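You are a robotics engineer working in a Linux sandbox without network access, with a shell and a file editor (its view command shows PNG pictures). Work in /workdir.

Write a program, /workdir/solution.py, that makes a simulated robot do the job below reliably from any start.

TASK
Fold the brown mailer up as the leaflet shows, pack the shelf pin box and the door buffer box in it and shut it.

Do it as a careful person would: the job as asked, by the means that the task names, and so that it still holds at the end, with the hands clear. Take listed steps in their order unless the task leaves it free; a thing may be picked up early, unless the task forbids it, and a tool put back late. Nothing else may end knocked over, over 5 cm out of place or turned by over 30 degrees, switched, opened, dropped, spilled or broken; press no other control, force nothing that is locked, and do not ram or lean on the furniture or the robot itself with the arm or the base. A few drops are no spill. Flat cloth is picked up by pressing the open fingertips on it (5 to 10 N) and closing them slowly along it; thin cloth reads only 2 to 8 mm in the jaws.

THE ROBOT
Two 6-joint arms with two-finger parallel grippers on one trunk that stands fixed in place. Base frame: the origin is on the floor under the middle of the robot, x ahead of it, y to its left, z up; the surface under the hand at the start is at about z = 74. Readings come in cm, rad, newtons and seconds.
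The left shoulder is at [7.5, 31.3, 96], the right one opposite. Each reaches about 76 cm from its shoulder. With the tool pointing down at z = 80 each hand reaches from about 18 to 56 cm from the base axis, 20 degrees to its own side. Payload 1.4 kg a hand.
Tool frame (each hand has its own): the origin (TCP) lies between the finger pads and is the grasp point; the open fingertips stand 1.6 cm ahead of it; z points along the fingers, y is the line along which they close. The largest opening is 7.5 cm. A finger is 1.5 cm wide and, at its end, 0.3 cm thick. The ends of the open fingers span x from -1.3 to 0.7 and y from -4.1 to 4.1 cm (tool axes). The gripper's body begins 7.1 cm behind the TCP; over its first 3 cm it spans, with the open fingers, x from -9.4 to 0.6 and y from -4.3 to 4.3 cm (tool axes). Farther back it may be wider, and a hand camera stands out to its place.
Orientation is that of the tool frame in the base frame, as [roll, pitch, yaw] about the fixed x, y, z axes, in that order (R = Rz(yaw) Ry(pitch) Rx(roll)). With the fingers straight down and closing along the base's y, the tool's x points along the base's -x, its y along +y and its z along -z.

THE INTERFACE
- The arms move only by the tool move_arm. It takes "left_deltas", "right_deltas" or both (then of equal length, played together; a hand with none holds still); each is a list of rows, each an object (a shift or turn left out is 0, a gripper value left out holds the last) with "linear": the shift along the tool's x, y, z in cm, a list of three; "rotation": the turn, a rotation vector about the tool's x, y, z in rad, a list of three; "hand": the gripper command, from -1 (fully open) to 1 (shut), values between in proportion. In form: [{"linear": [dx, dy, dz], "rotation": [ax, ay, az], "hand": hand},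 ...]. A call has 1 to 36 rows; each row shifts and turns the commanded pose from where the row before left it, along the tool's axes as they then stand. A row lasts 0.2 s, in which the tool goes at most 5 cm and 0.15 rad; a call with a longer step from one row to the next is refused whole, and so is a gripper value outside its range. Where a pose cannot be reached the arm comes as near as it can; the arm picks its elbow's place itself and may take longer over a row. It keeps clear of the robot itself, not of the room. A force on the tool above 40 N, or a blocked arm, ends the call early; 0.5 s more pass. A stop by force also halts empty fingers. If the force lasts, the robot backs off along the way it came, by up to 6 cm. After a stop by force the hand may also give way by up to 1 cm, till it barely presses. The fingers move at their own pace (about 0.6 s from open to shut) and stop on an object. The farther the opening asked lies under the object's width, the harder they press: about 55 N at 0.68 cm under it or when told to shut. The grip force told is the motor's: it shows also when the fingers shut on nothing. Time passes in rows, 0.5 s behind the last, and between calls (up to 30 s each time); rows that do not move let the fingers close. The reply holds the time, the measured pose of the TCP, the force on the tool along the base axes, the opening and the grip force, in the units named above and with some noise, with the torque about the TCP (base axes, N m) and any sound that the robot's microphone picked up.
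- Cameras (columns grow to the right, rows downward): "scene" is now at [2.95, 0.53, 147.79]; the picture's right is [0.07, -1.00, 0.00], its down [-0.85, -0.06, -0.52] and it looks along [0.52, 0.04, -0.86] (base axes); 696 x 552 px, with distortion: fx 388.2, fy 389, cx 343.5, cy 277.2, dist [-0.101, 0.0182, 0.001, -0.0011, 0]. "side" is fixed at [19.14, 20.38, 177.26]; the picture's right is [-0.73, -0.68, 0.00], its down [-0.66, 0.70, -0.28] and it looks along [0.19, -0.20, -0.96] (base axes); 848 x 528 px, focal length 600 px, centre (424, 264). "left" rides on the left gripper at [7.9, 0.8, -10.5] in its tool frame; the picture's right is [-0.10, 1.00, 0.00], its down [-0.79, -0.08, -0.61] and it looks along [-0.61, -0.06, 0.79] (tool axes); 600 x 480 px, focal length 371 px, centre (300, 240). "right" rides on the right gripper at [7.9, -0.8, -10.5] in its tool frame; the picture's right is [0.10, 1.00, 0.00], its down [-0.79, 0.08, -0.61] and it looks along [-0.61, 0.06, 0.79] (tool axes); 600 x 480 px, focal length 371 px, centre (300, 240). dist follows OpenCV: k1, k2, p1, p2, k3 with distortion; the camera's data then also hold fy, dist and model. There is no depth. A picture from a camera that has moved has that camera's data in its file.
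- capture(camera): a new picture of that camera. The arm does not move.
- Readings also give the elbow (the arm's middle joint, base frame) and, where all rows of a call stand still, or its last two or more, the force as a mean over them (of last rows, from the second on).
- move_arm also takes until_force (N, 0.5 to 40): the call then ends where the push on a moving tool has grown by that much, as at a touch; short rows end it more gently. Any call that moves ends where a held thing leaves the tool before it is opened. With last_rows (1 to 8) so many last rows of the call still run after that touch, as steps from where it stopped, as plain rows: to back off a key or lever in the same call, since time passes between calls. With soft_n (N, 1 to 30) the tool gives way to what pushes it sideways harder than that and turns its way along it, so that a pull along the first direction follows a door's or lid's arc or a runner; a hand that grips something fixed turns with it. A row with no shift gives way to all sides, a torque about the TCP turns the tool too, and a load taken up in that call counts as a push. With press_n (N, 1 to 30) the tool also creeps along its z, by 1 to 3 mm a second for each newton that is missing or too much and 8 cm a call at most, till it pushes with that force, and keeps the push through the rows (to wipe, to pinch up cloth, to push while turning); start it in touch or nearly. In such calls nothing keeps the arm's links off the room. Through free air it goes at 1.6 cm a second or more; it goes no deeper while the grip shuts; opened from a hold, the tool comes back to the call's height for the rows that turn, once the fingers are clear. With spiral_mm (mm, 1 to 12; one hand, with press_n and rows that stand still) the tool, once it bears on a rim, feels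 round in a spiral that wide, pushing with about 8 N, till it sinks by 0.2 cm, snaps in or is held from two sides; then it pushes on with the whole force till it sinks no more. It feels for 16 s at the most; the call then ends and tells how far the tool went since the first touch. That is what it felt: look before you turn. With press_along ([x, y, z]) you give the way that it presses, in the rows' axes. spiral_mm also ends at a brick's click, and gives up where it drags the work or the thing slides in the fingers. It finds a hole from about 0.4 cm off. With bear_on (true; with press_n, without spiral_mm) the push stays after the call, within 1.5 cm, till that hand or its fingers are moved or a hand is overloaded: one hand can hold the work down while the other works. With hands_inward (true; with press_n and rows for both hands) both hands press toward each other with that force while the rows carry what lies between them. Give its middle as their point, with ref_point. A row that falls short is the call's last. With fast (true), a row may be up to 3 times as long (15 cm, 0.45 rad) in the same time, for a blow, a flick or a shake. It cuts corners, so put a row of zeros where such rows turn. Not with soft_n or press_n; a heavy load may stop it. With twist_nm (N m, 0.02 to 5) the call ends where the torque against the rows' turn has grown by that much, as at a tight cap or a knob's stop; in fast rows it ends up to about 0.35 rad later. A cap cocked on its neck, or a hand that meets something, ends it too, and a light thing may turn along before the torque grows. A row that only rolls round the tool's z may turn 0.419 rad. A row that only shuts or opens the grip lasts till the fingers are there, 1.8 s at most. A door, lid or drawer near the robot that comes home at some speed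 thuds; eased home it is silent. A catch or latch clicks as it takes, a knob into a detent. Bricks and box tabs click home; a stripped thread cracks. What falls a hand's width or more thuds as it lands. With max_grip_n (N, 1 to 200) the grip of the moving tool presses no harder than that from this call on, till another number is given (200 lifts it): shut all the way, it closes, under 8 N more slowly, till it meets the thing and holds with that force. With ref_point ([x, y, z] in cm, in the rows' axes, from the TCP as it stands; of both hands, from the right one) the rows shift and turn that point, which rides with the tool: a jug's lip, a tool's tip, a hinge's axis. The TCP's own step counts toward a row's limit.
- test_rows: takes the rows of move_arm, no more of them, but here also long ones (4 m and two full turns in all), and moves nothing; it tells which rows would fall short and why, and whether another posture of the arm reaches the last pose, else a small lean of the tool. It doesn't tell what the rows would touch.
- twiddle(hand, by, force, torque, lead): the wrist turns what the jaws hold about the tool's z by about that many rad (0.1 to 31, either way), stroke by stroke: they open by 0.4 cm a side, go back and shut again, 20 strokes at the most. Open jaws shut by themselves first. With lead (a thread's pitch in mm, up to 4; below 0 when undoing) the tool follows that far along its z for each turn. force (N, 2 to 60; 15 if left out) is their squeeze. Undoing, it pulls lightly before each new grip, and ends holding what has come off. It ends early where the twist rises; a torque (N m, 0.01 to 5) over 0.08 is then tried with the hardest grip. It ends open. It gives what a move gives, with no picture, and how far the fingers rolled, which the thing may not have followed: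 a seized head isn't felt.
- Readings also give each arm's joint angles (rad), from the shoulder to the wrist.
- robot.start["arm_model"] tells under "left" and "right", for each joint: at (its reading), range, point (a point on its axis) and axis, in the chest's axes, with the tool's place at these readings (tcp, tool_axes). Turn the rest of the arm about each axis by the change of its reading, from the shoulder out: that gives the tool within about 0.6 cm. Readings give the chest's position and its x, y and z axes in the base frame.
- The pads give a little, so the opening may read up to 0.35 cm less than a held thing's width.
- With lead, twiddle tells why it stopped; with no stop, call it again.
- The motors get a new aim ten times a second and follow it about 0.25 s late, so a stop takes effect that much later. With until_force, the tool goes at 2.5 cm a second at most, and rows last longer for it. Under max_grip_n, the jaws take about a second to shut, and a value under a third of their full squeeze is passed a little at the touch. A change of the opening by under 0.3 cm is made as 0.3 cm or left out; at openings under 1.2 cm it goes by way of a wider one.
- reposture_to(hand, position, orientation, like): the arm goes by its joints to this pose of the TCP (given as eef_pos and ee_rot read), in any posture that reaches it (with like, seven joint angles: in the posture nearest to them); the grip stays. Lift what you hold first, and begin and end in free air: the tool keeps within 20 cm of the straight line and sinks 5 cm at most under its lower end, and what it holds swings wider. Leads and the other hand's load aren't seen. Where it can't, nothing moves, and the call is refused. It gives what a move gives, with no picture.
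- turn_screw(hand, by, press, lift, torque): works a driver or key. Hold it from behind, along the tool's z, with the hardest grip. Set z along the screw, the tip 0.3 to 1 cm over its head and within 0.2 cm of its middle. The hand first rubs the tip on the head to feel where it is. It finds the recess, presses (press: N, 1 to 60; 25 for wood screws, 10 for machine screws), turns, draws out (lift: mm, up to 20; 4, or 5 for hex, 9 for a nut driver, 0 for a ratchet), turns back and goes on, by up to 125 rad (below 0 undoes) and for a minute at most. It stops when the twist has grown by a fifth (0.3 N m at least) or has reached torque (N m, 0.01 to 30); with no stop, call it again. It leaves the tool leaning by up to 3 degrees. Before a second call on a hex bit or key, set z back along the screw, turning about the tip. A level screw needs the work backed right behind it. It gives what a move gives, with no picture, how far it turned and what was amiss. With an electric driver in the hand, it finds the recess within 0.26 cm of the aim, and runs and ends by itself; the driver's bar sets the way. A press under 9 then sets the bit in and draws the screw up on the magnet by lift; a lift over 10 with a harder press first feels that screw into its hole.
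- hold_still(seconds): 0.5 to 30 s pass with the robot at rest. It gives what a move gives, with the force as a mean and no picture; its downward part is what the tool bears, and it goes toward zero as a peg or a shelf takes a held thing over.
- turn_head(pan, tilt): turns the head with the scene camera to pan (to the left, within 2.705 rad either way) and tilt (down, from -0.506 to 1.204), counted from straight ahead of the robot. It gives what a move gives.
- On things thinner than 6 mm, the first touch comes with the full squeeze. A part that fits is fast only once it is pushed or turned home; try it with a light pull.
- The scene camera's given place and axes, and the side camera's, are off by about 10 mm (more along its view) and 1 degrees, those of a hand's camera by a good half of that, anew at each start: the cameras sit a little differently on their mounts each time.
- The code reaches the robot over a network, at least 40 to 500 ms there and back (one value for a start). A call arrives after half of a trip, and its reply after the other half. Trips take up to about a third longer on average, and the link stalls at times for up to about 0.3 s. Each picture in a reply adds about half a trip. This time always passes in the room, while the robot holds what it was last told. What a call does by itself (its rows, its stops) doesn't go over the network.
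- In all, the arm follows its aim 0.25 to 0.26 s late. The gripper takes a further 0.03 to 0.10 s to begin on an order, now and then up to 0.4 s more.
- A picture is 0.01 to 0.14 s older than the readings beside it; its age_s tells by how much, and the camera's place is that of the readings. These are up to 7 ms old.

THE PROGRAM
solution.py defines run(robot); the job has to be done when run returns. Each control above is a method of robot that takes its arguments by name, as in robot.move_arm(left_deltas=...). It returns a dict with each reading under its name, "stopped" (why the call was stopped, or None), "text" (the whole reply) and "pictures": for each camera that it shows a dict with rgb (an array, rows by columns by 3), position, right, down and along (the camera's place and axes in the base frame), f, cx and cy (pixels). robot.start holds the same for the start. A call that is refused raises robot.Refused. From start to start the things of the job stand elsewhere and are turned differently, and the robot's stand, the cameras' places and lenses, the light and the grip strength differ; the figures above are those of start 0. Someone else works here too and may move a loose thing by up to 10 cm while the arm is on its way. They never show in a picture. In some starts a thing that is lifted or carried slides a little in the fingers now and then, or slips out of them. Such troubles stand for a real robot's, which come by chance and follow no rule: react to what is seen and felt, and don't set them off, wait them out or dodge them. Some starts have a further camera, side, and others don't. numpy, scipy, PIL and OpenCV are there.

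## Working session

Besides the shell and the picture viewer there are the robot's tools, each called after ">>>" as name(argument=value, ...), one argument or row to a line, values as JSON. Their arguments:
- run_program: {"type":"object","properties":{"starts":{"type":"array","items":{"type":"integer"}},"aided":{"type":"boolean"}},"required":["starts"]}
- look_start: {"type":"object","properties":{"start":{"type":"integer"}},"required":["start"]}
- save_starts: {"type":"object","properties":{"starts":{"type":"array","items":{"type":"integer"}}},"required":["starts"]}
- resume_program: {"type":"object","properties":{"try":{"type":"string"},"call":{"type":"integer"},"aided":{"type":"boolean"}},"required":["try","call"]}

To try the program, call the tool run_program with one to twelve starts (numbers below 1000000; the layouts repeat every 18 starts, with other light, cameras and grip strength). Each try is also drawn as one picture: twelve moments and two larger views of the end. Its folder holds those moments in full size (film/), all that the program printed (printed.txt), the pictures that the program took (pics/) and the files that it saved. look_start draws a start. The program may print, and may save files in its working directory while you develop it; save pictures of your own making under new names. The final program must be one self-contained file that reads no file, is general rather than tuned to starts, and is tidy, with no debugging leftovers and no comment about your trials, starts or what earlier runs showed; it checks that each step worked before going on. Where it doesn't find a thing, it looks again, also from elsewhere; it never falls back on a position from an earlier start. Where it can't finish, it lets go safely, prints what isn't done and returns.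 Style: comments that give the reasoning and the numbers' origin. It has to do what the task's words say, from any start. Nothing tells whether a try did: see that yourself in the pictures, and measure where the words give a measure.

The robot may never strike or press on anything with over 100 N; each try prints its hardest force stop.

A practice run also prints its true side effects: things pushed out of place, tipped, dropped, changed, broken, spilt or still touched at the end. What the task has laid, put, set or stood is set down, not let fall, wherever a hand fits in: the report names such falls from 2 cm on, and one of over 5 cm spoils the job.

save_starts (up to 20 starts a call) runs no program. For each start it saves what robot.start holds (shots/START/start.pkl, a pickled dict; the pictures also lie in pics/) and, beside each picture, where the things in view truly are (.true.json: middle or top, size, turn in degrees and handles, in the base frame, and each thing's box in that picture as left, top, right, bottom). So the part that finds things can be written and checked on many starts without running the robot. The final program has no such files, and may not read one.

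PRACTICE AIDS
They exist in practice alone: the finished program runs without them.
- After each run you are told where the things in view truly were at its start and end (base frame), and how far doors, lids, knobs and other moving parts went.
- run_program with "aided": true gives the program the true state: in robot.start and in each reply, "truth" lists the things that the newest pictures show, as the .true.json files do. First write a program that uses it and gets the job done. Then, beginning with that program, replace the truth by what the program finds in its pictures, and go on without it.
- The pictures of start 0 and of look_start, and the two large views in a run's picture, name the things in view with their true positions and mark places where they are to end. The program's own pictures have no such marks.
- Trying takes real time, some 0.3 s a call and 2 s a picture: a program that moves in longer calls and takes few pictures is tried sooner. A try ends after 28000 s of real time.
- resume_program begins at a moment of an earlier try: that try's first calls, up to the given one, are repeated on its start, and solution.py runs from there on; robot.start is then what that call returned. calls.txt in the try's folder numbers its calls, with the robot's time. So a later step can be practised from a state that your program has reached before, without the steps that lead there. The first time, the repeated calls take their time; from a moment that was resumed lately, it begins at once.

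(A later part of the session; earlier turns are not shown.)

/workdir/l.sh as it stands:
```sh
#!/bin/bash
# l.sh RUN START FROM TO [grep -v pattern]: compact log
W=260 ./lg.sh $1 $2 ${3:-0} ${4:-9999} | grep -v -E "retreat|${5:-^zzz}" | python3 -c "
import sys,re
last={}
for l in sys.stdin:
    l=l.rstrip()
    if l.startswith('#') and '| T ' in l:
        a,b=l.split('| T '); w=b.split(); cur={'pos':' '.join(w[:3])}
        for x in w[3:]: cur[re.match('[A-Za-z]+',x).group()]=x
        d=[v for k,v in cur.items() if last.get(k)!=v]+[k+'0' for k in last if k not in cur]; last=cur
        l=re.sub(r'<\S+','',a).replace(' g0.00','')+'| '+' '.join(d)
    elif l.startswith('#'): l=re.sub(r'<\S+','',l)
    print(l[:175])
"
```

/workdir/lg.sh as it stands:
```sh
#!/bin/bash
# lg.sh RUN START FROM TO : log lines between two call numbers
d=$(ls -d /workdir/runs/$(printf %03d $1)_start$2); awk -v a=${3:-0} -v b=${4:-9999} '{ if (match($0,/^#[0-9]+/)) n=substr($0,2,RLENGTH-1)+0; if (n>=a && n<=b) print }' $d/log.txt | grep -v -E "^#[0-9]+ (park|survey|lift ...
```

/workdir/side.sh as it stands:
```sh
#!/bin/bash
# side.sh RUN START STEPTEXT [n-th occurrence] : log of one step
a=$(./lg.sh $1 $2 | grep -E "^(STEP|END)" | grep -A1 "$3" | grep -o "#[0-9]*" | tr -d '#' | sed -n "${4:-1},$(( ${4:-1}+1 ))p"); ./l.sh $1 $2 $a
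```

```bash
cd /workdir && cat src/b1_vision.py src/b4_find.py src/b5_things.py; cat devlib.py; cat exp/all.py exp/k.py
```

```text
# ---------------------------------------------------------------- seeing

class View:
    """A picture with its camera, and how much each pixel looks like brown card."""

    def __init__(self, picture):
        self.rgb = picture["rgb"].astype(np.float32)
        self.position = vec(*picture["position"])
        given = np.array([picture["right"], picture["down"], picture["along"]], float).T
        u, _, vt = np.linalg.svd(given)
        self.axes = u @ vt
        self.focal = vec(picture["f"], picture.get("fy", picture["f"]))
        self.centre = vec(picture["cx"], picture["cy"])
        self.dist = picture.get("dist", [0] * 5)
        self.slack = 12 if self.position[2] > 135 else 60       # pixels that an outline may be off
        self.hidden = np.zeros(self.rgb.shape[:2], np.uint8)
        smooth = cv2.GaussianBlur(self.rgb, (0, 0), 0.8)
        # Red against blue, relative to the brightness, so that shadows drop out.
        self.warmth = (smooth[..., 0] - smooth[..., 2]) / (smooth.sum(2) + 20)

    def project(self, points, camera=None):
        position, rot = camera or (self.position, self.axes)
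        d = (points - position) @ rot
        x, y = (d[..., i] / np.maximum(d[..., 2], 1) for i in (0, 1))
        k1, k2, p1, p2, k3 = self.dist
        r2 = np.minimum(x * x + y * y, 2)
        gain = 1 + k1 * r2 + k2 * r2 ** 2 + k3 * r2 ** 3
        bent = [x * gain + 2 * p1 * x * y + p2 * (r2 + 2 * x * x), y * gain + p1 * (r2 + 2 * y * y) + 2 * p2 * x * y]
        return np.stack(bent, -1) * self.focal + self.centre


def sample(image, uv, outside=0):
    uv = uv.astype(np.float32)
    return cv2.remap(image, uv[..., 0], uv[..., 1], cv2.INTER_LINEAR, borderValue=outside)


def fill_hull(mask, uv, value=1):
    hull = cv2.convexHull(np.round(np.clip(uv, -5000, 5000) * 16).astype(np.int32))
    cv2.fillConvexPoly(mask, hull, value, shift=4)


def slab(name):
    """A panel's corners on both faces of the flat card."""
    return np.array([(x, y, z) for z in (0, CARD) for x, y in PANELS[name][3]])


def edge_points(name, spacing=0.6):
    """Points along a panel's edges, on both faces, each with a second one a little farther along."""
    corners = np.array(PANELS[name][3])
    pairs = []
    for a, b in zip(corners, np.roll(corners, -1, 0)):
        count = max(1, round(np.linalg.norm(b - a) / spacing))
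        for t in (np.arange(count) + 0.5) / count:
            p = a + (b - a) * t
            pairs += [[(*p, z), (*(p + 0.1 * unit(b - a)), z)] for z in (0, CARD)]
    return np.array(pairs)


SLABS = {name: slab(name) for name in PANELS}
EDGES = {name: edge_points(name) for name in PANELS}


def mailer_edges(shape):
    placed = placements(shape)
    return np.concatenate([EDGES[name] @ rot.T + shift for name, (rot, shift) in placed.items()])


def match_outline(view, camera, shape, reach):
    """Pairs the outline of the mailer, as modelled, with the nearest step from card to table.

    Returns the model points' indices, the pixels found, the normals there, and the
    number of points that should have been in sight."""
    mask = np.zeros(view.warmth.shape, np.uint8)
    middles = []
    for name, (rot, shift) in placements(shape).items():
        corners = SLABS[name] @ rot.T + shift
        fill_hull(mask, view.project(corners, camera))
        middles += [corners.mean(0)] * len(EDGES[name])
    points = mailer_edges(shape)
    uv = view.project(points, camera)
    along, uv = uv[:, 1] - uv[:, 0], uv[:, 0]
    normal = along[:, ::-1] * [1, -1] / (np.linalg.norm(along, axis=1, keepdims=True) + 1e-9)
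    normal *= np.sign(np.sum(normal * (uv - view.project(np.array(middles), camera)), 1))[:, None]
    outside = uv[:, None] + normal[:, None] * vec(1.6, 3.5)[:, None]
    free = (sample(mask, outside, 1) == 0).all(1) & (sample(view.hidden, outside, 1) == 0).all(1)
    index = np.flatnonzero(free & ((points[:, 0] - camera[0]) @ camera[1][:, 2] > 3))
    if not len(index):
        return index, np.zeros((0, 2)), np.zeros((0, 2)), 0
    steps = np.arange(-reach - 3, reach + 3.1, 0.5)
    rays = uv[index, None] + normal[index, None] * steps[:, None]
    sideways = normal[index, None, ::-1] * [1, -1]
    # The weakest of three parallel rays counts, which drops edges that run another way.
    profiles = [sample(view.warmth, rays + k * sideways) for k in (-3, 0, 3)]
    drop = np.min([p[:, :-8] - p[:, 8:] for p in profiles], 0)
    blocked = sample(view.hidden, rays, 1) > 0
    drop[blocked[:, :-8] | blocked[:, 8:]] = 0
    best = np.argmax(drop * (1 - 0.4 * np.abs(steps[4:-4]) / reach), 1)
    rows = np.arange(len(index))
    window = np.clip(best[:, None] + np.arange(-4, 5), 0, drop.shape[1] - 1)
    weight = np.maximum(drop[rows[:, None], window], 0) ** 2 + 1e-12
    offset = (weight * steps[4:-4][window]).sum(1) / weight.sum(1)
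    good = drop[rows, best] > 0.04
    found = uv[index] + normal[index] * offset[:, None]
    return index[good], found[good], normal[index][good], len(index)


def fit_outline(views, model, spread, reaches, extra=lambda p: np.zeros(0)):
    """Least squares on outlines. model(p) gives the mailer's shape and each view's camera.

    spread is the standard deviation that p has about zero beforehand; extra(p) gives further
    misses in pixels. Returns p and, for each view, the share of the outline in sight that
    lies where the fit puts it."""
    p = np.zeros(len(spread))
    for reach in reaches:
        shape, cameras = model(p)
        matches = [match_outline(v, c, shape, min(reach, v.slack)) for v, c in zip(views, cameras)]

        def misses(q):
            shape, cameras = model(q)
            points = mailer_edges(shape)[:, 0]
            return [np.sum((v.project(points[index], c) - found) * normal, 1)
                    for v, c, (index, found, normal, _) in zip(views, cameras, matches)] + [extra(q)]

        miss = np.concatenate(misses(p))
        slope = np.stack([(np.concatenate(misses(p + d)) - miss) * 100 for d in np.diag(spread) / 100], 1)
        step = np.zeros(len(p))
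        for _ in range(8):
            # Neighbouring points err together, so each counts as if 3 px uncertain.
            weight = 1 / (1 + ((miss + slope @ step) / max(reach / 4, 0.8)) ** 2) ** 2 / 9
            weight[len(weight) - len(extra(p)):] = 1
            normal = slope.T * weight
            step = -np.linalg.solve(normal @ slope + np.eye(len(p)), normal @ miss + p / spread)
        p = p + step * spread
    return p, [np.sum(np.abs(m) < 1.5) / max(match[3], 1) for m, match in zip(misses(p), matches)]


def nudged(camera, p):
    """A camera or tool pose, shifted by p[:3] and turned by p[3:] (rad) along its own axes."""
    return camera[0] + camera[1] @ p[:3], camera[1] @ exp_rot(p[3:6])


# ---------------------------------------------------------------- finding the blank, and calibrating on it

CELL = 0.5
GRID = np.stack(np.meshgrid(np.arange(-10, 105, CELL), np.arange(-75, 75, CELL), [TABLE], indexing="ij"), -1)[:, :, 0]
DOWN = axes(-UP, vec(-1, 0, 0))
# The corner of each open fingertip that stands highest in the hand's picture, from the tip.
FINGER_ENDS = np.array([(0.63, -3.96, -0.05), (0.63, 3.96, -0.05)])


def brownness(warmth, grey):
    """1 for brown and -1 for grey; card is warmer than the table by 0.1 or more."""
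    return np.clip((warmth - grey - 0.06) / 0.03, -1, 1).astype(np.float32)


def card_map(view):
    """The picture's brownness laid on the table, and 0 where that is not in sight."""
    uv = view.project(GRID)
    warmth, seen = sample(view.warmth, uv), sample(view.hidden, uv, 1) == 0
    near = seen & (np.abs(GRID[..., 0] - 45) < 18) & (np.abs(GRID[..., 1]) < 40)
    return brownness(warmth, np.percentile(warmth[near], 25)) * seen


def card_covered(view, shape):
    """How much more brown than grey the mailer, as modelled, covers in a picture; in cm2 of table."""
    mask, seen = np.zeros(view.warmth.shape, np.uint8), view.hidden == 0
    for name, (rot, shift) in placements(shape).items():
        fill_hull(mask, view.project(SLABS[name] @ rot.T + shift))
    brown = brownness(view.warmth, np.percentile(view.warmth[seen], 15))
    return np.sum(brown * mask * seen) * ((view.position[2] - TABLE) / view.focal[0]) ** 2


def search_mailer(view, shape, yaws, within):
    """The place and yaw where the mailer's shadow, as cast from the camera, best covers brown.

    Grey has to lie round it, which rules out the fence and the floor."""
    brown, best = card_map(view), (-np.inf, shape)
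    for yaw in yaws:
        shadow = np.zeros(brown.shape, np.uint8)
        for name, (rot, shift) in placements({**shape, "yaw": yaw}).items():
            rays = SLABS[name] @ rot.T + shift - view.position
            on_table = view.position + rays * ((TABLE - view.position[2]) / rays[:, 2:])
            fill_hull(shadow, ((on_table - GRID[0, 0])[:, 1::-1]) / CELL)
        ring = cv2.dilate(shadow, np.ones((9, 9))) - shadow
        left, top, width, height = cv2.boundingRect(ring)
        template = (shadow - 1.5 * ring).astype(np.float32)[top:top + height, left:left + width]
        score = cv2.matchTemplate(brown, template, cv2.TM_CCORR)
        rows, columns = np.indices(score.shape)
        score[np.hypot(rows - top, columns - left) * CELL > within] = -np.inf
        row, column = np.unravel_index(np.argmax(score), score.shape)
        if score[row, column] > best[0]:
            moved = {"x": shape["x"] + (row - top) * CELL, "y": shape["y"] + (column - left) * CELL, "yaw": yaw}
            best = score[row, column], {**shape, **moved}
    return best[1]


def changed(shape, names, by):
    return {**shape, **{name: shape.get(name, 0) + d for name, d in zip(names, by)}}


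def refine_mailer(views, shape, loose=None, reaches=(10, 6, 4, 3, 3)):
    """Fits the mailer's place, and the creases named in loose (name -> how unsure, degrees)."""
    spread = {"x": 2, "y": 2, "yaw": 5, **(loose or {})}
    cameras = [(v.position, v.axes) for v in views]
    p, shares = fit_outline(views, lambda q: (changed(shape, spread, q), cameras), vec(*spread.values()), reaches)
    return changed(shape, spread, p), min(shares)


def finger_ends(views):
    """Pixels of the open fingertips, or None. The fingers stay dark while their background changes."""
    light = np.max([cv2.GaussianBlur(v.rgb.mean(2), (0, 0), 0.7) / np.percentile(v.rgb.mean(2), 85) for v in views], 0)
    expected = views[0].project(FINGER_ENDS, views[0].mount)
    found = []
    for u, v in np.round(expected).astype(int):
        patch = light[v - 45:v + 45, u - 45:u + 45]
        count, labels, stats, _ = cv2.connectedComponentsWithStats((patch < 0.72 * np.percentile(patch, 75)).astype(np.uint8))
        if count < 2:
            return None
        rows, columns = np.nonzero(labels == 1 + np.argmax(stats[1:, cv2.CC_STAT_AREA]))
        found.append((columns[rows < rows.min() + 4].mean() + u - 45, rows.min() + v - 45))
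    off = np.array(found) - expected
    return np.array(found) if np.abs(off).max() < 43 and abs(off[0, 1] - off[1, 1]) < 6 else None


def viewing_poses(rig, hand, target):
    """Poses from which the hand's camera sees the target, with the wrist bent another way in each."""
    foot = rig.arms[hand].points[0] * [1, 1, 0]
    out = unit((target - foot) * [1, 1, 0])
    across = np.cross(UP, out) * SIGN[hand]
    for lean, sideways, roll, height in ((0.1, 0, 0, 16), (0.3, 0.5, 60, 12), (0.25, -0.3, -50, 13), (0.6, 0.1, 10, 8)):
        rot = axes(lean * out + sideways * across - UP, turn(UP, roll * SIGN[hand]) @ -out)
        sight = rot @ unit(vec(-7.4, 0, 12.1))      # from the camera past the tip
        offset = (target + sight * height / sight[2] - foot) * [1, 1, 0]
        tip = foot + unit(offset) * min(np.linalg.norm(offset), 42 + 15 * lean) + (TABLE + height) * UP
        tip[0] = max(tip[0], 28 + 12 * lean)
        yield Pose(tip, rot, OPEN)


def calibrate(rig, scene, hand_views, shape):
    """Finds the joints' zero errors and the cameras' true places from pictures of the flat blank.

    Returns the blank's place in the frame that all of them then agree on, and how well each picture fits."""
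    place = ("x", "y", "yaw")
    views = [scene] + [v for hand in HANDS for v in hand_views[hand]]
    ends = {hand: finger_ends(hand_views[hand]) for hand in HANDS}

    def arm_part(p, hand):
        return np.split(p[9 + 12 * HANDS.index(hand):][:12], 2)

    def model(p):
        cameras = [nudged(scene.given, p[3:9])]
        for hand in HANDS:
            cameras += [rig.hand_camera(hand, v, *arm_part(p, hand)) for v in hand_views[hand]]
        return changed(shape, place, p), cameras

    def tip_misses(p):
        misses = [hand_views[h][0].project(FINGER_ENDS, nudged(hand_views[h][0].mount, arm_part(p, h)[1])) - ends[h]
                  for h in HANDS if ends[h] is not None]
        return np.ravel(misses)

    # The errors to be expected, as the robot's description gives them.
    spread = np.r_[3, 3, 5, [1] * 3, [0.018] * 3, np.tile(np.r_[[0.04] * 6, [0.5] * 3, [0.01] * 3], 2)]
    p, shares = fit_outline(views, model, spread, (60, 45, 30, 20, 12, 8, 5, 4), tip_misses)
    rig.mounts["scene"] = p[3:9]
    for hand in HANDS:
        rig.arms[hand].zero, rig.mounts[hand] = arm_part(p, hand)
        rig.retell(hand)
    return changed(shape, place, p), shares


# ---------------------------------------------------------------- finding the other things

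# Length, width and height, and which two colour channels stand out over which third.
ITEMS = {
    "shelf pin box": ((7.0, 4.5, 1.9), (1, 2, 0)),       # teal
    "door buffer box": ((7.5, 5.0, 1.8), (0, 2, 1)),     # purple
}


class Sighting:
    """The middle of an item's top, the yaw of its length, and whether all of it showed."""

    def __init__(self, top, yaw, whole):
        self.top, self.yaw, self.whole = top, yaw, whole


def find_item(view, name, floor=TABLE):
    """The item as the picture shows it, lying on floor, or None."""
    (length, width, height), (first, second, third) = ITEMS[name]
    light = np.log(cv2.GaussianBlur(view.rgb, (0, 0), 0.8) + 8)
    # The least warm part of a picture is grey table or finger; it tells the camera's colour cast.
    low, high = np.percentile(view.warmth, (5, 30))
    light -= np.median(light[(view.warmth >= low) & (view.warmth <= high)], 0)
    tint = np.minimum(light[..., first], light[..., second]) - light[..., third]
    # Closing bridges the white lettering.
    coloured = cv2.morphologyEx((tint > 0.08).astype(np.uint8), cv2.MORPH_CLOSE, np.ones((3, 3)))
    _, labels = cv2.connectedComponents(coloured)
    plane = GRID + (floor - TABLE + height / 2) * UP
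    on_table = (np.abs(GRID[..., 1]) < 60) & (GRID[..., 0] > 8) & (GRID[..., 0] < 80)
    uv = view.project(plane).astype(np.float32)
    found = cv2.remap(labels.astype(np.float32), uv[..., 0], uv[..., 1], cv2.INTER_NEAREST).astype(int) * on_table
    area = np.bincount(found.ravel()) * CELL ** 2
    area[0] = 0
    area[area > 3 * length * width] = 0
    if area.max() < 0.25 * length * width:
        return None
    blob = labels == area.argmax()
    blob &= tint > 0.4 * np.median(tint[blob])
    outline = np.zeros(blob.shape, np.uint8)
    fill_hull(outline, np.argwhere(blob)[:, ::-1], 255)
    # The footprint is what the outline covers both at the item's foot and at its top.
    patch = plane[found == area.argmax()].mean(0) + np.stack(np.meshgrid(*[np.arange(-8, 8, 0.05)] * 2, [0]), -1)[:, :, 0]
    inside = np.all([sample(outline, view.project(patch + dz * UP)) > 127 for dz in (-height / 2, height / 2)], 0)
    if inside.sum() < 10:
        return None
    middle, sides, yaw = cv2.minAreaRect(patch[inside][:, :2].astype(np.float32))
    whole = abs(max(sides) - length) < 1 and abs(min(sides) - width) < 0.8
    return Sighting(vec(*middle, floor + height), yaw + 90 * (sides[0] < sides[1]), whole)


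def find_leaflet(view):
    """The x at which the white leaflet's foot begins, behind the place of work, or None."""
    uv = view.project(GRID)
    white, seen = sample(view.rgb.min(2), uv), sample(view.hidden, uv, 1) == 0
    x, side = GRID[..., 0], np.abs(GRID[..., 1])
    table = np.median(white[seen & (x > 28) & (x < 58) & (side < 50)])
    behind = seen & (x > 45) & (side < 20)
    bright = behind & (white > max(1.2 * table, (table + np.percentile(white[behind], 95)) / 2))
    # Opening drops the specks of paint on the table.
    bright = cv2.morphologyEx(bright.astype(np.uint8), cv2.MORPH_OPEN, np.ones((2, 9))) > 0
    return x[bright].min() if bright.sum() * CELL ** 2 > 100 else None
def run(robot): steps(resume(robot))
def run(robot): steps(resume(robot),6,10)cat: devlib.py: No such file or directory
```

```bash
cd /workdir && cat exp/devlib.py; ./side.sh 71 777 "right side" 1
```

```text
# ---- development only
import pickle, builtins, sys
np.set_printoptions(precision=2, suppress=True, linewidth=170)
LOG=open('log.txt','w',buffering=1)
def print(*a,**k):
    builtins.print(*a,**k,file=LOG)
    if str(a[0]).startswith(('Trouble','Not done','The mailer')): builtins.print(*a)
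TRUTH={}; TRIES=3
SHORT={'front wall':'front','back wall':'back','tuck flap':'tuck','outer wall':'outer','wall top':'rim','inner wall':'inner','lid wing':'wing'}
class Spy:
    def __init__(s,r): s.r=r; s.start=r.start; s.n=0; s.Refused=r.Refused; s.note(r.start)
    def note(s,rep):
        for t in rep.get('truth',[]) or []:
            n=t['name'].replace('brown mailer ','')
            for a,b in SHORT.items(): n=n.replace(a,b)
            TRUTH[n]=t
        extra=[l for l in rep['text'].split('\n') if not l.startswith(('clock','left_','right_','chest','head pan','left joints','right joints','truth','stops so far'))]
        if extra and 'left_eef_pos' in rep and s.n: print('   TEXT',s.n,' '.join(extra)[:170])
        return rep
    def __getattr__(s,k):
        def f(**kw):
            s.n+=1; return s.note(getattr(s.r,k)(**kw))
        return f
def tshape():
    m=TRUTH['brown mailer']
    return dict(x=m['centre'][0],y=m['centre'][1],yaw=m['yaw'],**{k:v['now'] for k,v in TRUTH.items() if 'now' in v})
def fmt(s):
    g=lambda k:'%.0f'%s.get(k,0); o='%.1f %.1f %.0f'%(s['x'],s['y'],s['yaw'])
    for k in ('front','back','lid','tuck'):
        if abs(s.get(k,0))>1.5: o+=' '+k[0]+g(k)
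    for tag,ks in (('E',[f'{h} {w} ear' for h in HANDS for w in('front','back')]),('L',['left outer','left rim','left inner']),('R',['right outer','right rim','right inner']),('W',['left wing','right wing'])):
        if max(abs(s.get(k,0)) for k in ks)>1.5: o+=' '+tag+','.join(map(g,ks))
    return o
def tr():
    if 'brown mailer' not in TRUTH: return ''
    m=TRUTH['brown mailer']
    return 'T '+fmt(tshape())+(' tilt%s'%m['tilt'] if m.get('tilt',0)>1 else '')
def tit(): return ' '.join('%s%s%.0f'%(n[0],TRUTH[n]['centre'],TRUTH[n]['yaw']) for n in ITEMS if n in TRUTH)
JOB=[None]; STATES={}; LOOKS=[]
def keep(rig):
    job=JOB[0]
    STATES[rig.robot.n]=pickle.dumps(dict(zero={h:rig.arms[h].zero for h in HANDS},mounts=rig.mounts,aim=rig.aim,guess=rig.guess,
        goal={h:vars(g) for h,g in rig.goal.items()},job={k:v for k,v in vars(job).items() if k!='rig'},truth=TRUTH))
def save():
    pickle.dump(STATES,open('state.pkl','wb')); pickle.dump(LOOKS,open('looks.pkl','wb'))
def caller():
    f=sys._getframe(2); ch=[]
    while f and f.f_code.co_name not in('work','run'):
        if f.f_code.co_name not in('move','move_together','travel','<lambda>'): ch.append(f.f_code.co_name)
        f=f.f_back
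    return '<'.join(ch[:2])
def hand_line(job,h):
    rig=job.rig
    if 'yaw' not in job.shape: return h[0]
    R=placements(job.shape)['base'][0]; f=lambda v,d=1:','.join('%.*f'%(d,x) for x in v)
    return '%s %s e%s F%s g%.2f'%(h[0],f(job.tip(h)),f(R.T@(rig.pose(h).tip-rig.goal[h].tip)),f(R.T@rig.force(h),0),rig.opening(h))
def st(job,h,tag=''): keep(job.rig); print('#%d'%job.rig.robot.n,tag,hand_line(job,h),tr())
_play,_wait,_look,_jlook=Rig.play,Rig.wait,Rig.look,Job.look
def _kept(rig,tracks,**k):
    who=caller()
    try: _play(rig,tracks,**k)
    finally:
        keep(rig); it=any(w in who for w in ('item','pack','hover'))
        print('#%d'%rig.robot.n,who,' '.join(hand_line(JOB[0],h) for h in tracks),'|',tit() if it else tr())
def _waited(rig,s): _wait(rig,s); keep(rig); print('#%d'%rig.robot.n,'wait',s,'|',tr())
def _looked(rig,camera):
    v=_look(rig,camera); LOOKS.append(dict(n=rig.robot.n,camera=camera,who=caller(),png=cv2.imencode('.jpg',v.rgb.astype(np.uint8),[1,97])[1],hidden=np.packbits(v.hidden>0),
        view={k:x for k,x in vars(v).items() if k not in('rgb','warmth','hidden')},shape=dict(JOB[0].shape),truth=dict(TRUTH))); return v
def _jlooked(job,*a,**k):
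    v=_jlook(job,*a,**k); print('  LOOK',fmt(job.shape),'|',tr()); return v
Rig.play,Rig.wait,Rig.look,Job.look=_kept,_waited,_looked,_jlooked
_insp=Job.inspect
def _inspected(job,h,x,z,g): _insp(job,h,x,z,g); print('  INSPECT',' '.join('%s %.1f(%.1f)'%(c,job.shape[c],tshape().get(c,0)) for c in g[0]))
Job.inspect=_inspected
_fi=find_item
def find_item(*a):
    r=_fi(*a); print('  ITEM',a[1][:5],r and (np.round(r.top,1).tolist(),round(r.yaw),r.whole),'|',tit()); return r
def marked(what,step):
    def f(job):
        job.rig.wait(.5); print('STEP',what,'#%d'%job.rig.robot.n,'t%.0f'%job.rig.reading['clock'],tr(),tit())
        try: step(job)
        finally: save()
    return what,f
def begin(robot):
    JOB[0]=Job(Rig(Spy(robot))); return JOB[0]
def resume(robot):
    """job as it stood at call RESUME_CALL of an earlier try"""
    if 'RESUME_STATE' not in globals(): return begin(robot)
    d=pickle.loads(RESUME_STATE); TRUTH.update(d['truth'])
    rig=Rig(Spy(robot)); rig.robot.n=RESUME_CALL
    for h in HANDS: rig.arms[h].zero=d['zero'][h]
    rig.mounts=d['mounts']; rig.aim=d['aim']; rig.guess=d['guess']; rig.goal={h:Pose(**g) for h,g in d['goal'].items()}
    job=JOB[0]=Job(rig); vars(job).update(d['job'])
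    return job
def steps(job,a=0,b=99,tries=TRIES):
    left=work(job,[marked(*s) for s in STEPS[a:b]],tries)
    job.rig.wait(.5); print('END',left,'#%d'%job.rig.robot.n,'t%.0f'%job.rig.reading['clock'],tr(),tit()); save()
#184 wait 0.5 | 43.2 1.8 -89 f86 b62 l-46 E92,86,87,78 W0,15
STEP fold the right side over and click it home #184 t541 T 43.2 1.8 -89 f86 b62 l-46 E92,86,87,78 W0,15 s[37.5, 39.9, 74.9]114 d[37.0, -40.4, 74.9]-121
  LOOK 42.2 2.1 -89 f87 b64 l-49 E86,85,86,85 W0,18 | T 43.2 1.8 -89 f86 b62 l-46 E92,86,87,78 W0,15
#187 pinch l -11.2,1.3,13.1 e-0.1,-0.3,-0.0 F1,3,1 g4.54 | 
#188 pinch l -11.0,4.5,4.7 e-0.2,-0.1,-0.0 F-0,-2,1 g4.54 | 
#189 shut l -10.7,4.9,4.7 e0.1,0.2,-0.0 F-2,-3,1 g0.22 | 43.0 2.1 -92 E92,88,87,78
#190 hold_by_ear l -10.3,3.0,3.3 e0.4,0.1,-0.1 F-0,0,9 g0.22 | b88 E92,90,87,78
#191 raise_side l -11.1,2.9,3.2 e0.1,0.1,-0.2 F2,2,1 g0.22 | 42.9 2.2 -92 b89 E92,89,87,78 L6,-0,0 tilt6
#192 raise_side r 26.0,0.8,7.7 e-0.2,0.3,-0.1 F-2,-4,0 | 
#193 raise_side r 22.2,0.6,0.5 e-0.5,0.1,-0.2 F1,0,-1 | 
#194 raise_side l -10.5,3.0,3.3 e0.2,0.1,-0.1 F-2,-3,12 g0.22 r 21.2,0.6,2.2 e-0.7,0.1,0.1 F3,3,-3 | 42.8 2.2 -93 b88 E92,90,87,78 R14,9,8 L0 tilt0
#195 raise_side r 13.2,1.1,10.7 e-1.1,0.6,0.1 F2,-4,0 g5.46 | R5,24,-1
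#196 curl_side r 9.3,0.2,4.8 e-0.2,-0.3,1.7 F-1,-6,29 g2.94 | b92 E92,90,87,83 R2,24,-1
#197 snap_tabs r 10.5,-0.0,4.7 e0.5,-0.5,1.1 F2,-6,23 | R1,24,-1
Trouble while trying to fold the right side over and click it home: the right side is not between the fingers
#206 wait 0.5 | b77 E90,86,87,78 R5,24,-1
STEP fold the right side over and click it home #206 t602 T 42.8 2.2 -93 f86 b77 l-46 E90,86,87,78 R5,24,-1 W0,15 s[37.5, 39.9, 74.9]114 d[37.0, -40.4, 74.9]-121
  LOOK 41.9 2.5 -92 f87 b80 l-49 E86,86,86,85 W0,18 | T 42.8 2.2 -93 f86 b77 l-46 E90,86,87,78 R5,24,-1 W0,15
```

```bash
cd /workdir && ./side.sh 71 100 "right side" 1 | head -40;  echo; ./side.sh 71 1005 "right side" 1 | head -40; ls runs | tail -20; ls runs/071_start777 runs/071_start777/film
```

```text
#185 wait 0.5 | 41.7 2.1 -91 f86 b62 l-45 E94,86,88,76 W0,14
STEP fold the right side over and click it home #185 t529 T 41.7 2.1 -91 f86 b62 l-45 E94,86,88,76 W0,14 s[36.4, 40.8, 74.9]162 d[37.8, -40.5, 74.9]105
  LOOK 41.5 1.8 -92 f88 b64 l-48 E86,85,86,85 W0,18 | T 41.7 2.1 -91 f86 b62 l-45 E94,86,88,76 W0,14
#188 pinch l -10.9,1.3,13.2 e0.2,-0.3,0.0 F1,2,1 g4.49 | 
#189 pinch l -10.7,4.3,4.8 e0.1,-0.4,0.1 F-1,-4,1 g4.49 | 
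#190 shut l -10.5,4.6,4.8 e0.3,-0.1,0.1 F-1,-2,1 g0.20 | 41.7 2.1 -93 E94,87,88,76
#191 hold_by_ear l -10.2,2.5,3.1 e0.6,-0.4,-0.2 F-0,1,6 g0.20 | 41.5 1.9 -92 b88
#192 raise_side l -10.9,2.6,3.2 e0.3,-0.3,-0.1 F2,1,0 g0.20 | 41.5 2.0 -92 L7,-0,0 tilt7
#193 raise_side r 26.1,0.2,7.5 e-0.1,-0.3,-0.2 F0,-0,2 | 
#194 raise_side r 22.4,-0.1,0.5 e-0.3,-0.6,-0.2 F1,4,-2 | 
#195 raise_side l -10.3,2.5,3.2 e0.4,-0.3,-0.1 F-3,-5,12 g0.20 r 21.2,0.1,2.3 e-0.7,-0.4,0.1 F3,4,-3 | R16,8,7 L0 tilt0
#196 raise_side r 13.2,0.4,10.6 e-1.1,-0.1,-0.0 F3,-4,-1 g5.44 | E94,88,88,76 R3,8,-1
#197 curl_side r 8.8,0.3,3.4 e-0.7,-0.2,0.2 F-2,0,2 g2.96 | R3,26,-1
#198 snap_tabs r 9.8,0.2,3.4 e-0.2,-0.3,-0.2 F-2,3,-0 | 
Trouble while trying to fold the right side over and click it home: the right side is not between the fingers
#207 wait 0.5 | 41.3 1.9 -92 b76 E93,87,88,76
STEP fold the right side over and click it home #207 t588 T 41.3 1.9 -92 f86 b76 l-45 E93,87,88,76 R3,26,-1 W0,14 s[36.4, 40.8, 74.9]162 d[37.8, -40.5, 74.9]105
  LOOK 41.2 1.7 -92 f88 b79 l-48 E86,86,86,85 W0,18 | T 41.3 1.9 -92 f86 b76 l-45 E93,87,88,76 R3,26,-1 W0,14

#184 wait 0.5 | 42.4 1.0 -90 f86 b57 l-40 E90,85,87,84 W0,18
STEP fold the right side over and click it home #184 t513 T 42.4 1.0 -90 f86 b57 l-40 E90,85,87,84 W0,18 s[35.4, 41.0, 74.9]163 d[36.9, -39.8, 74.9]12
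  LOOK 42.2 -0.2 -91 f85 b59 l-43 E85,85,86,85 W0,18 | T 42.4 1.0 -90 f86 b57 l-40 E90,85,87,84 W0,18
#187 pinch l -11.2,2.0,13.4 e-0.0,0.0,0.1 F-1,-4,1 g4.44 | 
#188 pinch l -10.9,5.3,5.0 e-0.1,0.2,0.2 F-1,-3,1 g4.44 | 
#189 shut l -10.7,5.6,5.2 e0.2,0.6,0.3 F-2,-4,2 g0.21 | 42.3 1.3 -92 b58 E89,87,87,84
#190 hold_by_ear l -10.3,3.4,3.5 e0.4,0.5,0.1 F-3,-4,12 g0.21 | 42.2 1.3 -92 b88 E89,90,87,84
#191 raise_side l -10.8,3.3,3.4 e0.4,0.5,0.1 F1,1,1 g0.21 | b89 E89,89,87,84 L6,-0,0 tilt6
#192 raise_side r 26.4,0.8,7.8 e0.2,0.3,0.1 F-0,-2,2 | 
#193 raise_side r 23.0,0.3,0.6 e0.2,-0.2,-0.2 F2,2,-1 | 
#194 raise_side l -10.5,3.2,3.4 e0.3,0.4,0.1 F-2,-4,11 g0.21 r 21.8,0.3,2.3 e-0.1,-0.2,0.2 F3,2,-4 | 42.1 1.5 -92 b88 R11,7,6 L0 tilt0
#195 raise_side r 13.8,0.9,10.6 e-0.5,0.4,0.0 F3,-4,0 g5.53 | E89,89,88,89 R81,9,8
#196 curl_side r 9.0,0.7,3.5 e-0.4,0.2,0.4 F-1,0,4 g2.97 | 42.0 1.6 -93 E89,90,90,90 R89,98,50
#197 snap_tabs r 9.4,0.6,3.5 e-0.6,0.1,-0.1 F-2,5,-1 g1.44 | R89,78,92
#198 snap_tabs r 10.8,0.6,3.6 e0.4,0.1,-0.0 F3,-2,-0 g0.88 | 41.9 0.5 -93 E89,88,90,90 R90,74,106
#199 snap_tabs r 10.7,0.5,3.6 e0.3,0.0,-0.0 F1,-0,0 g2.55 | R90,75,104
#200 snap_tabs r 10.7,0.3,2.8 e0.3,-0.2,-0.2 F-3,4,-2 g2.55 | R90,76,104
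#201 snap_tabs r 10.8,0.5,2.9 e0.4,-0.0,-0.1 F-2,0,0 g1.08 | 41.9 0.6 -93 R90,77,102
   TEXT 202 heard: click, click
#202 snap_tabs r 10.7,0.7,3.1 e0.3,0.2,0.1 F3,-1,0 g0.94 | 42.0 0.6 -92 R90,82,98
#203 snap_tabs r 10.6,0.8,3.1 e0.2,0.3,0.1 F1,-1,1 g0.94 | 
#204 snap_tabs r 10.7,0.4,2.5 e0.3,-0.1,0.3 F3,-1,28 g0.94 | 42.0 0.7 -92
#205 snap_tabs r 10.6,0.4,3.4 e0.2,-0.1,-0.2 F-1,1,-1 g2.62 | 
#206 let_go r 10.5,0.5,3.4 e0.1,-0.0,-0.2 F-1,2,-2 g3.01 | 
#207 let_go r 10.5,-1.5,11.2 e0.1,0.1,-0.1 F-0,2,-3 g3.01 | 
#208 let_go l -10.4,3.2,3.4 e0.3,0.3,0.0 F-1,-2,-1 g3.01 | 42.1 0.8 -92 E89,85,90,90
#209 let_go l -10.7,-0.7,6.2 e0.2,0.3,-0.3 F1,3,-3 g3.01 | f88
#211 wait 0.5 | 
STEP fold the left side over and click it home #211 t586 T 42.1 0.8 -92 f88 b88 l-40 E89,85,90,90 R90,82,98 W0,18 s[35.4, 41.0, 74.9]163 d[36.9, -39.8, 74.9]12
066_start3
066_start5
066_start7
067_start5
068_start26
068_start27
068_start28
068_start29
068_start30
068_start32
069_start26
070_start26
071_start100
071_start1005
071_start140
071_start2014
071_start30005
071_start4015
071_start510
071_start777
runs/071_start777:
calls.txt
film
film.png
log.txt
looks.pkl
pics
printed.txt
solution.py
state.pkl

runs/071_start777/film:
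00_0s.png
01_37s.png
02_62s.png
03_90s.png
04_129s.png
05_179s.png
06_291s.png
07_424s.png
08_494s.png
09_544s.png
10_637s.png
11_712s.png
```

```bash
cd /workdir && for d in runs/06[3-9]_* runs/07*; do echo "$(basename $d) $(grep -m1 'STEP fold the right side' $d/log.txt | grep -o 'T .* W' ) | $(grep raise_side $d/log.txt | grep 'g5' | grep -o ' [LR][-0-9,]* ' | tr -d '\n') $(grep raise_side $d/log.txt | grep 'g5' | grep -o ' R[-0-9,]*' | head -1)"; done; ./side.sh 71 777 "right ears" 1
```

```text
063_start1  |  
064_start4 T 42.6 -0.5 -91 f77 b58 l-40 E89,86,89,84 W |  R82,8,7   R82,8,7
065_start4 T 42.3 0.0 -96 f87 b72 l-40 E89,86,89,84 R52,58,26 W |  L85,8,7   R90,80,100
066_start2 T 42.5 -0.5 -91 f76 b60 l-40 E94,88,89,83 W |  R83,8,7  L88,7,6   R83,8,7
066_start3  |  
066_start5 T 40.9 1.0 -93 f74 b59 l-41 E89,84,86,83 W |  R77,18,9  L82,8,7   R77,18,9
066_start7 T 42.1 0.9 -90 f76 b62 l-42 E94,88,88,85 W |  R85,8,7  L87,7,6   R85,8,7
067_start5  |  
068_start26 T 41.6 1.6 -91 f72 b60 l-41 E91,84,89,83 W |  R83,8,7   R83,8,7
068_start27 T 41.9 0.6 -91 f77 b63 l-45 E92,87,86,86 W |  R85,7,7  L85,8,7   R85,7,7
068_start28 T 41.4 0.6 -91 f75 b59 l-41 E94,86,86,84 W |  R84,8,7   R84,8,7
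068_start29 T 43.1 1.2 -93 f74 b58 l-42 E92,86,85,83 W |  R83,8,7  L83,8,7   R83,8,7
068_start30 T 42.6 0.5 -91 f74 b57 l-39 E92,86,86,83 W |  R71,23,12  L83,8,7   R71,23,12
068_start32 T 43.2 -0.2 -91 f74 b60 l-40 E93,86,88,82 W |  R78,16,8   R78,16,8
069_start26  |  
070_start26 T 41.6 1.7 -91 f86 b60 l-41 E91,84,89,83 W |  R83,8,7  L84,8,7   R83,8,7
071_start100 T 41.7 2.1 -91 f86 b62 l-45 E94,86,88,76 W |  R3,8,-1  R4,29,-1  R4,30,-1   R3,8,-1
071_start1005 T 42.4 1.0 -90 f86 b57 l-40 E90,85,87,84 W |  R81,9,8  L83,8,7   R81,9,8
071_start140 T 42.9 0.1 -89 f87 b59 l-43 E89,86,84,83 W |  R77,14,8  L82,8,7   R77,14,8
071_start2014 T 41.2 0.3 -92 f87 b59 l-40 E91,86,90,84 W |  R84,7,7  L86,7,6   R84,7,7
071_start30005 T 44.7 1.3 -94 f86 b58 l-41 E91,85,89,83 W |  R81,8,8  L83,12,6   R81,8,8
071_start4015 T 41.5 1.2 -92 f87 b62 l-41 E92,86,90,85 W |  R86,7,6  L86,6,6  L90,4,3  L90,4,3   R86,7,6
071_start510 T 41.9 -0.2 -92 f88 b59 l-41 E94,85,87,84 W |  R83,8,8  L85,7,6   R83,8,8
071_start777 T 43.2 1.8 -89 f86 b62 l-46 E92,86,87,78 W |  R5,24,-1  R6,26,-1  R6,28,-0   R5,24,-1
#122 wait 0.5 | 42.3 1.1 -91 f87 b74 l-42 E-12,-10,-12,-10 W0,19
STEP fold in the right ears #122 t351 T 42.3 1.1 -91 f87 b74 l-42 E-12,-10,-12,-10 W0,19 s[37.5, 39.9, 74.9]114 d[37.0, -40.4, 74.9]-121
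  LOOK 41.3 1.4 -91 f88 b75 l-42 E-10,-10,-10,-10 W0,18 | T 42.3 1.1 -91 f87 b74 l-42 E-12,-10,-12,-10 W0,19
#125 press l -3.1,-2.8,9.2 e-0.1,-0.3,-0.1 F-3,-4,-0 | 
#126 press l -3.0,-2.7,1.5 e-0.0,-0.2,-0.0 F1,1,1 | 
#127 press l -2.9,-2.9,0.3 e0.1,-0.4,-0.0 F-0,-0,26 | 
#128 sweep_ear r 19.6,10.7,11.4 e-0.1,-0.1,0.1 F-1,0,-0 | 
#129 sweep_ear r 14.5,10.8,3.3 e-0.1,-0.0,-0.1 F1,1,1 | b72
#130 sweep_ear r 7.2,5.5,4.1 e-0.0,0.6,-0.1 F2,-5,2 | 42.4 1.8 -89 b64 l-47 E-12,-10,-12,131 W0,15
#131 wait 10 | 42.4 1.7 -89 E-12,-10,-12,132
#132 sweep_ear r 12.7,4.4,4.3 e-0.3,0.1,-0.1 F-0,-4,0 | E-12,-9,-12,78
#133 sweep_ear r 15.6,4.4,10.0 e-0.3,0.1,-0.5 F-1,1,-2 | 
#134 sweep_ear r 19.3,-9.8,9.2 e-0.4,-0.0,-0.2 F1,3,-1 | 
#135 sweep_ear r 14.5,-9.9,1.2 e-0.2,-0.1,-0.2 F2,-1,3 | 
#136 sweep_ear r 6.7,-4.6,3.6 e-0.5,-0.5,-0.2 F0,2,-1 | f77 E-12,-9,147,78
#137 wait 10 | 
#138 sweep_ear r 12.6,-3.2,2.0 e-0.4,0.1,-0.2 F-0,2,-3 | E-12,-9,88,78
#139 sweep_ear r 15.8,-3.2,8.0 e-0.2,0.1,-0.2 F-1,1,-3 | 
  LOOK 41.4 2.0 -88 f88 b66 l-49 E-10,-10,83,83 W0,18 | T 42.4 1.7 -89 f77 b64 l-47 E-12,-9,88,78 W0,15
#143 inspect l -44.4,-18.2,24.7 e0.1,-0.1,-0.3 F-1,2,2 g7.50 | 
#144 inspect r 10.8,0.2,15.2 e-0.2,0.2,0.2 F3,-6,-1 g7.50 | 
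  INSPECT front 77.7(76.7) right back ear 84.6(78.2) right front ear 85.7(87.5)
#146 wait 0.5 | 
STEP fold in the left ears #146 t431 T 42.4 1.7 -89 f77 b64 l-47 E-12,-9,88,78 W0,15 s[37.5, 39.9, 74.9]114 d[37.0, -40.4, 74.9]-121
```

```bash
cd /workdir && for s in 100 1005 140 2014 4015 510; do for st in "right ears" "left ears"; do ./side.sh 71 $s "$st" 1 | grep -E "LOOK|sweep_ear" | sed -n '1p;4p;9p'; done; done; sed -n 1,200p dry.py | head -90
```

```text
  LOOK 41.2 1.1 -94 f87 b74 l-42 E-10,-10,-10,-10 W0,18 | T 41.4 1.4 -94 f86 b73 l-41 E-9,-7,-9,-7 W0,19
#131 sweep_ear r 7.7,5.4,4.2 e0.5,0.4,-0.1 F3,-4,1 | 41.6 2.1 -92 b62 l-46 E-9,-7,-9,124 W0,14
#137 sweep_ear r 6.8,-5.1,3.7 e-0.4,-1.0,-0.1 F0,5,-1 | f75 E-9,-7,148,76
  LOOK 41.3 1.7 -92 f76 b63 l-47 E-10,-10,86,85 W0,18 | T 41.6 2.0 -92 f75 b62 l-46 E-9,-7,88,76 W0,14
#155 sweep_ear l -6.9,6.0,4.7 e0.3,0.2,0.2 F-1,-5,0 | E-9,145,88,76
#161 sweep_ear l -6.8,-5.8,4.0 e0.4,-0.9,-0.2 F-1,3,-1 | E158,86,88,76
  LOOK 41.3 -0.2 -91 f88 b70 l-42 E-10,-10,-10,-10 W0,18 | T 41.4 0.9 -90 f88 b68 l-40 E-13,-1,-13,-1 W0,18
#130 sweep_ear r 7.2,5.9,4.6 e0.0,0.6,0.2 F2,-5,2 | b59 E-13,-1,-13,141
#136 sweep_ear r 7.2,-4.8,3.6 e-0.0,-0.8,-0.2 F1,-0,-2 | f78 E-13,-1,147,84
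  LOOK 41.4 -0.2 -91 f77 b62 l-43 E-10,-10,86,85 W0,18 | T 41.4 0.9 -90 f78 b58 l-40 E-13,-1,87,84 W0,18
#154 sweep_ear l -7.1,6.6,5.0 e0.2,0.7,0.4 F-1,-6,2 | b56 E-13,143,87,84
#160 sweep_ear l -7.1,-5.2,4.1 e0.1,-0.4,-0.1 F-2,3,-1 | f76 E150,85,87,84
  LOOK 41.7 -0.1 -89 f87 b74 l-43 E-10,-10,-10,-10 W0,18 | T 42.6 -0.1 -88 f86 b73 l-41 E-10,-8,-10,-8 W0,18
#146 sweep_ear r 7.4,6.0,4.6 e0.2,1.0,0.3 F2,-5,1 | b61 E-10,-8,-10,140
#152 sweep_ear r 7.5,-4.6,3.6 e0.3,-0.5,-0.2 F1,-1,-0 | f76 E-10,-8,142,83
  LOOK 41.7 -0.1 -89 f76 b62 l-44 E-10,-10,85,85 W0,18 | T 42.6 -0.1 -88 f76 b61 l-42 E-10,-8,84,83 W0,19
#170 sweep_ear l -7.0,6.4,4.8 e0.2,0.6,0.3 F-2,-7,2 | b58 E-10,145,84,83
#176 sweep_ear l -7.0,-5.3,4.1 e0.2,-0.5,-0.1 F-1,-2,0 | f75 E149,86,84,83
  LOOK 41.7 0.1 -92 f87 b72 l-38 E-10,-10,-10,-10 W0,18 | T 41.3 0.3 -92 f86 b71 l-40 E-9,-1,-9,-1 W0,19
#134 sweep_ear r 6.8,5.5,4.6 e-0.4,0.4,0.3 F3,-6,2 | b61 E-9,-1,-9,142
#140 sweep_ear r 6.7,-5.2,3.7 e-0.5,-1.1,-0.1 F-0,3,-2 | f76 E-9,-1,152,84
  LOOK 41.7 0.1 -92 f74 b61 l-37 E-10,-10,85,85 W0,18 | T 41.3 0.3 -92 f76 b61 l-40 E-9,-1,90,84 W0,19
#158 sweep_ear l -7.1,6.6,4.5 e0.1,0.7,-0.0 F-2,-6,3 | b58 E-9,145,90,84
#164 sweep_ear l -7.2,-5.5,3.8 e-0.0,-0.5,-0.5 F0,4,-2 | f75 E152,86,90,84
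  LOOK 41.6 0.9 -93 f88 b75 l-45 E-10,-10,-10,-10 W0,18 | T 41.3 0.9 -91 f87 b74 l-41 E-11,-9,-11,-9 W0,20
#122 sweep_ear r 6.9,5.5,4.5 e-0.3,0.6,0.3 F2,-0,-1 | b63 E-11,-9,-11,142
#128 sweep_ear r 6.8,-4.9,3.6 e-0.4,-0.8,-0.1 F1,3,-1 | f76 E-11,-9,151,85
  LOOK 41.6 0.9 -93 f76 b64 l-44 E-10,-10,86,85 W0,18 | T 41.3 0.9 -91 f76 b63 l-41 E-11,-9,90,85 W0,20
#146 sweep_ear l -7.0,6.2,4.7 e0.2,0.5,0.2 F-1,-5,1 | b61 E-11,146,90,85
#152 sweep_ear l -7.1,-5.6,4.0 e0.2,-0.8,-0.2 F0,3,-1 | f74 E155,87,90,85
  LOOK 41.6 0.0 269 f88 b72 l-44 E-10,-10,-10,-10 W0,18 | T 41.8 -0.3 -91 f87 b70 l-41 E-12,-1,-12,-1 W0,19
#177 sweep_ear r 7.0,5.8,4.8 e-0.2,0.8,0.5 F2,-6,1 | b60 E-12,-1,-12,141
#183 sweep_ear r 6.9,-4.8,3.9 e-0.3,-0.7,0.1 F1,-0,-1 | f76 E-12,-1,147,84
  LOOK 41.6 0.0 270 f77 b62 l-42 E-10,-10,85,85 W0,18 | T 41.8 -0.3 -91 f76 b60 l-41 E-12,-1,87,84 W0,19
#201 sweep_ear l -7.0,6.0,4.8 e0.2,0.2,0.3 F-3,-4,1 | b58 E-12,143,87,84
#207 sweep_ear l -6.9,-5.8,4.0 e0.3,-1.0,-0.2 F-0,4,-1 | f75 E157,85,87,84
"""dry run of solution.py: no physics, reports IK margins and clearances per call. args: layout [v]"""
import pickle,sys,os,json,glob,numpy as np
src=open('/workdir/solution.py').read(); os.makedirs('/tmp/dry',exist_ok=True); os.chdir('/tmp/dry')
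sys.path.insert(0,'/workdir'); import chk
VERB='v' in sys.argv; LAY=[int(a) for a in sys.argv[1:] if a.isdigit()] or [4]
if 'all' in sys.argv: LAY=range(18)
LEAF=[69,66,61.5,79.5,66,77,71,65,76.5,64.5,70.5,71,68.5,61.5,80,70,75,73.5]
SEEN=set()
for lay in LAY:
    G={}; exec(compile(src,'solution.py','exec'),G)
    ST=chk.ST; Rig,Job,Pose,HANDS=G['Rig'],G['Job'],G['Pose'],G['HANDS']
    T={t['name']:t for f in glob.glob(f'/workdir/shots/{lay}/pics/*.true.json') for t in json.load(open(f))['things']}
    class Fake:
        start=ST; Refused=KeyError
        def __getattr__(s,k): return lambda **kw: {**ST,'truth':[],'stopped':None}
    cache={}
    def pts(p):
        g=round(p.gap*2)/2
        if g not in cache: cache[g]=chk.tool_points(g)
        P,L=cache[g]; return P@p.rot.T+p.tip,L
    N=[0]; IT={n:G['Sighting'](np.r_[T[n]['centre'][:2],75.9],T[n]['yaw'],True) for n in G['ITEMS']}; GAP=[.22]
    def play(rig,tracks,**kw):
        rows={h:rig.rows(h,p) for h,p in tracks.items()}; n=max(map(len,rows.values())); N[0]+=n+3
        worst={}
        def note(k,v,w=''):
            if k not in worst or v<worst[k][0]: worst[k]=(v,w)
        f=sys._getframe(1); ch=[]; loc={}
        while f and f.f_code.co_name!='work' and f.f_code.co_name!='<module>':
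            if f.f_code.co_name not in('move','move_together','travel','f','<lambda>'): ch.append('%s:%d'%(f.f_code.co_name,f.f_lineno)); loc[f.f_code.co_name]=f.f_locals
            f=f.f_back
        for i in list(range(0,n,3))+[n-1]:
            now={h:(rows[h][min(i,len(rows[h])-1)][3] if h in rows else rig.goal[h]) for h in HANDS}; W={h:pts(now[h]) for h in HANDS}
            for h in rows:
                q=rows[h][min(i,len(rows[h])-1)][2]; a=rig.arms[h]; m=np.degrees(np.minimum(q-a.limits[0],a.limits[1]-q)); note('marg',m.min(),h[0]+'j%d'%(m.argmin()+1))
                P,L=W[h]; far=(L!='tip')&(L!='finger'); note('tab',P[far,2].min()-74,h[0]+L[far][P[far,2].argmin()])
                note('plat',np.linalg.norm(np.maximum(np.c_[P[:,0]-16.5,np.abs(P[:,1])-42,P[:,2]-89.5],0),axis=1).min(),h[0])
                near=np.abs(P[:,1])<28
                if near.any(): note('leaf',(LEAF[lay]+(P[near,2]-74)*.75-P[near,0]).min()*.8,h[0])
                job=G['JOB'][0]
                if job is not None and job.shape:
                    D=chk.panel_dist(P[far],job.shape); d,nm,l=min((d.min(),k,L[far][d.argmin()]) for k,d in D.items()); note('card',d,h[0]+l+'/'+nm)
                    F=L=='finger'; D=chk.panel_dist(P[F],job.shape); d,nm=min((d.min(),k) for k,d in D.items() if 'ear' not in k); note('fing',d,h[0]+'/'+nm)
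            note('hands',np.linalg.norm(W['left'][0][::2,None]-W['right'][0][None,::2],axis=2).min())
        for h,r in rows.items(): _,rig.aim[h],rig.guess[h],rig.goal[h]=r[-1]
        if 'drag_item' in loc and 'slide' in loc: IT[loc['drag_item']['name']].top[:2]=rig.goal[h].tip[:2]
        if 'pack' in loc and 'inside' in loc['pack']: IT[loc['pack']['name']].top[:2]=rig.goal[h].tip[:2] if 'let_go' in loc else IT[loc['pack']['name']].top[:2]
        GAP[0]=loc['pack']['width'] if 'pack' in loc else 6.4 if 'curl_wing' in loc else .9 if 'snap_tabs' in loc else .55 if 'crease_wing' in loc else .22
        if 'snap_tabs' in loc and 'lean' in loc['snap_tabs']: rig.clicks+=1
        lim=dict(marg=6,tab=1.5,plat=1.5,card=1,fing=-1,hands=7,leaf=2); bad=[f'{k} {v:.1f} {w}' for k,(v,w) in worst.items() if v<lim[k] or VERB]
        key=(tuple(ch[:3]),tuple(b.split()[0] for b in bad))
        if bad and (VERB or key not in SEEN): SEEN.add(key); print(lay,'<'.join(ch[:3]),' | '.join(bad))
    def survey(job):
        m=T['brown mailer']; job.park(); shape=dict(x=m['centre'][0],y=m['centre'][1],yaw=m['yaw']); rot,shift=G['placements'](shape)['base']; job.shape=shape
        for h in HANDS:
            for p in G['viewing_poses'](job.rig,h,shift+4*rot[:,1]): job.rig.travel(**{h:p})
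            job.park()
        job.far_limit=max(LEAF[lay]-1.5,G['mailer_edges'](shape)[...,0].max())
    G['STEPS'][0]=('find',survey)
    Rig.play=play; Rig.pose=lambda s,h:s.goal[h]; Rig.look=lambda s,c:None; Rig.opening=lambda s,h:max(getattr(s,'goal',{}).get(h,Pose((0,0,0),0)).gap,GAP[0])
    Job.inspect=lambda s,h,x,z,g:(s.rig.travel(**{h:s.pose((G['SIGN'][h]*x,0,z),(0,0,-1),(G['SIGN'][h],0,0),7.5)}),s.shape.update(g[0]))
    Job.look=lambda s,g=({},),**k:(s.park(),s.shape.update(g[0])); G['st']=G['keep']=G['save']=lambda *a,**k:None; G['find_item']=lambda v,n,*a:IT[n]
    G['print']=lambda *a:print(lay,*a) if str(a[0]).startswith(('Trouble','Not')) else None
    if 'dry_hook' in G: G['dry_hook']()
    G['run'](Fake()); print(lay,'dry ok, about %d s'%(N[0]*.2))
```

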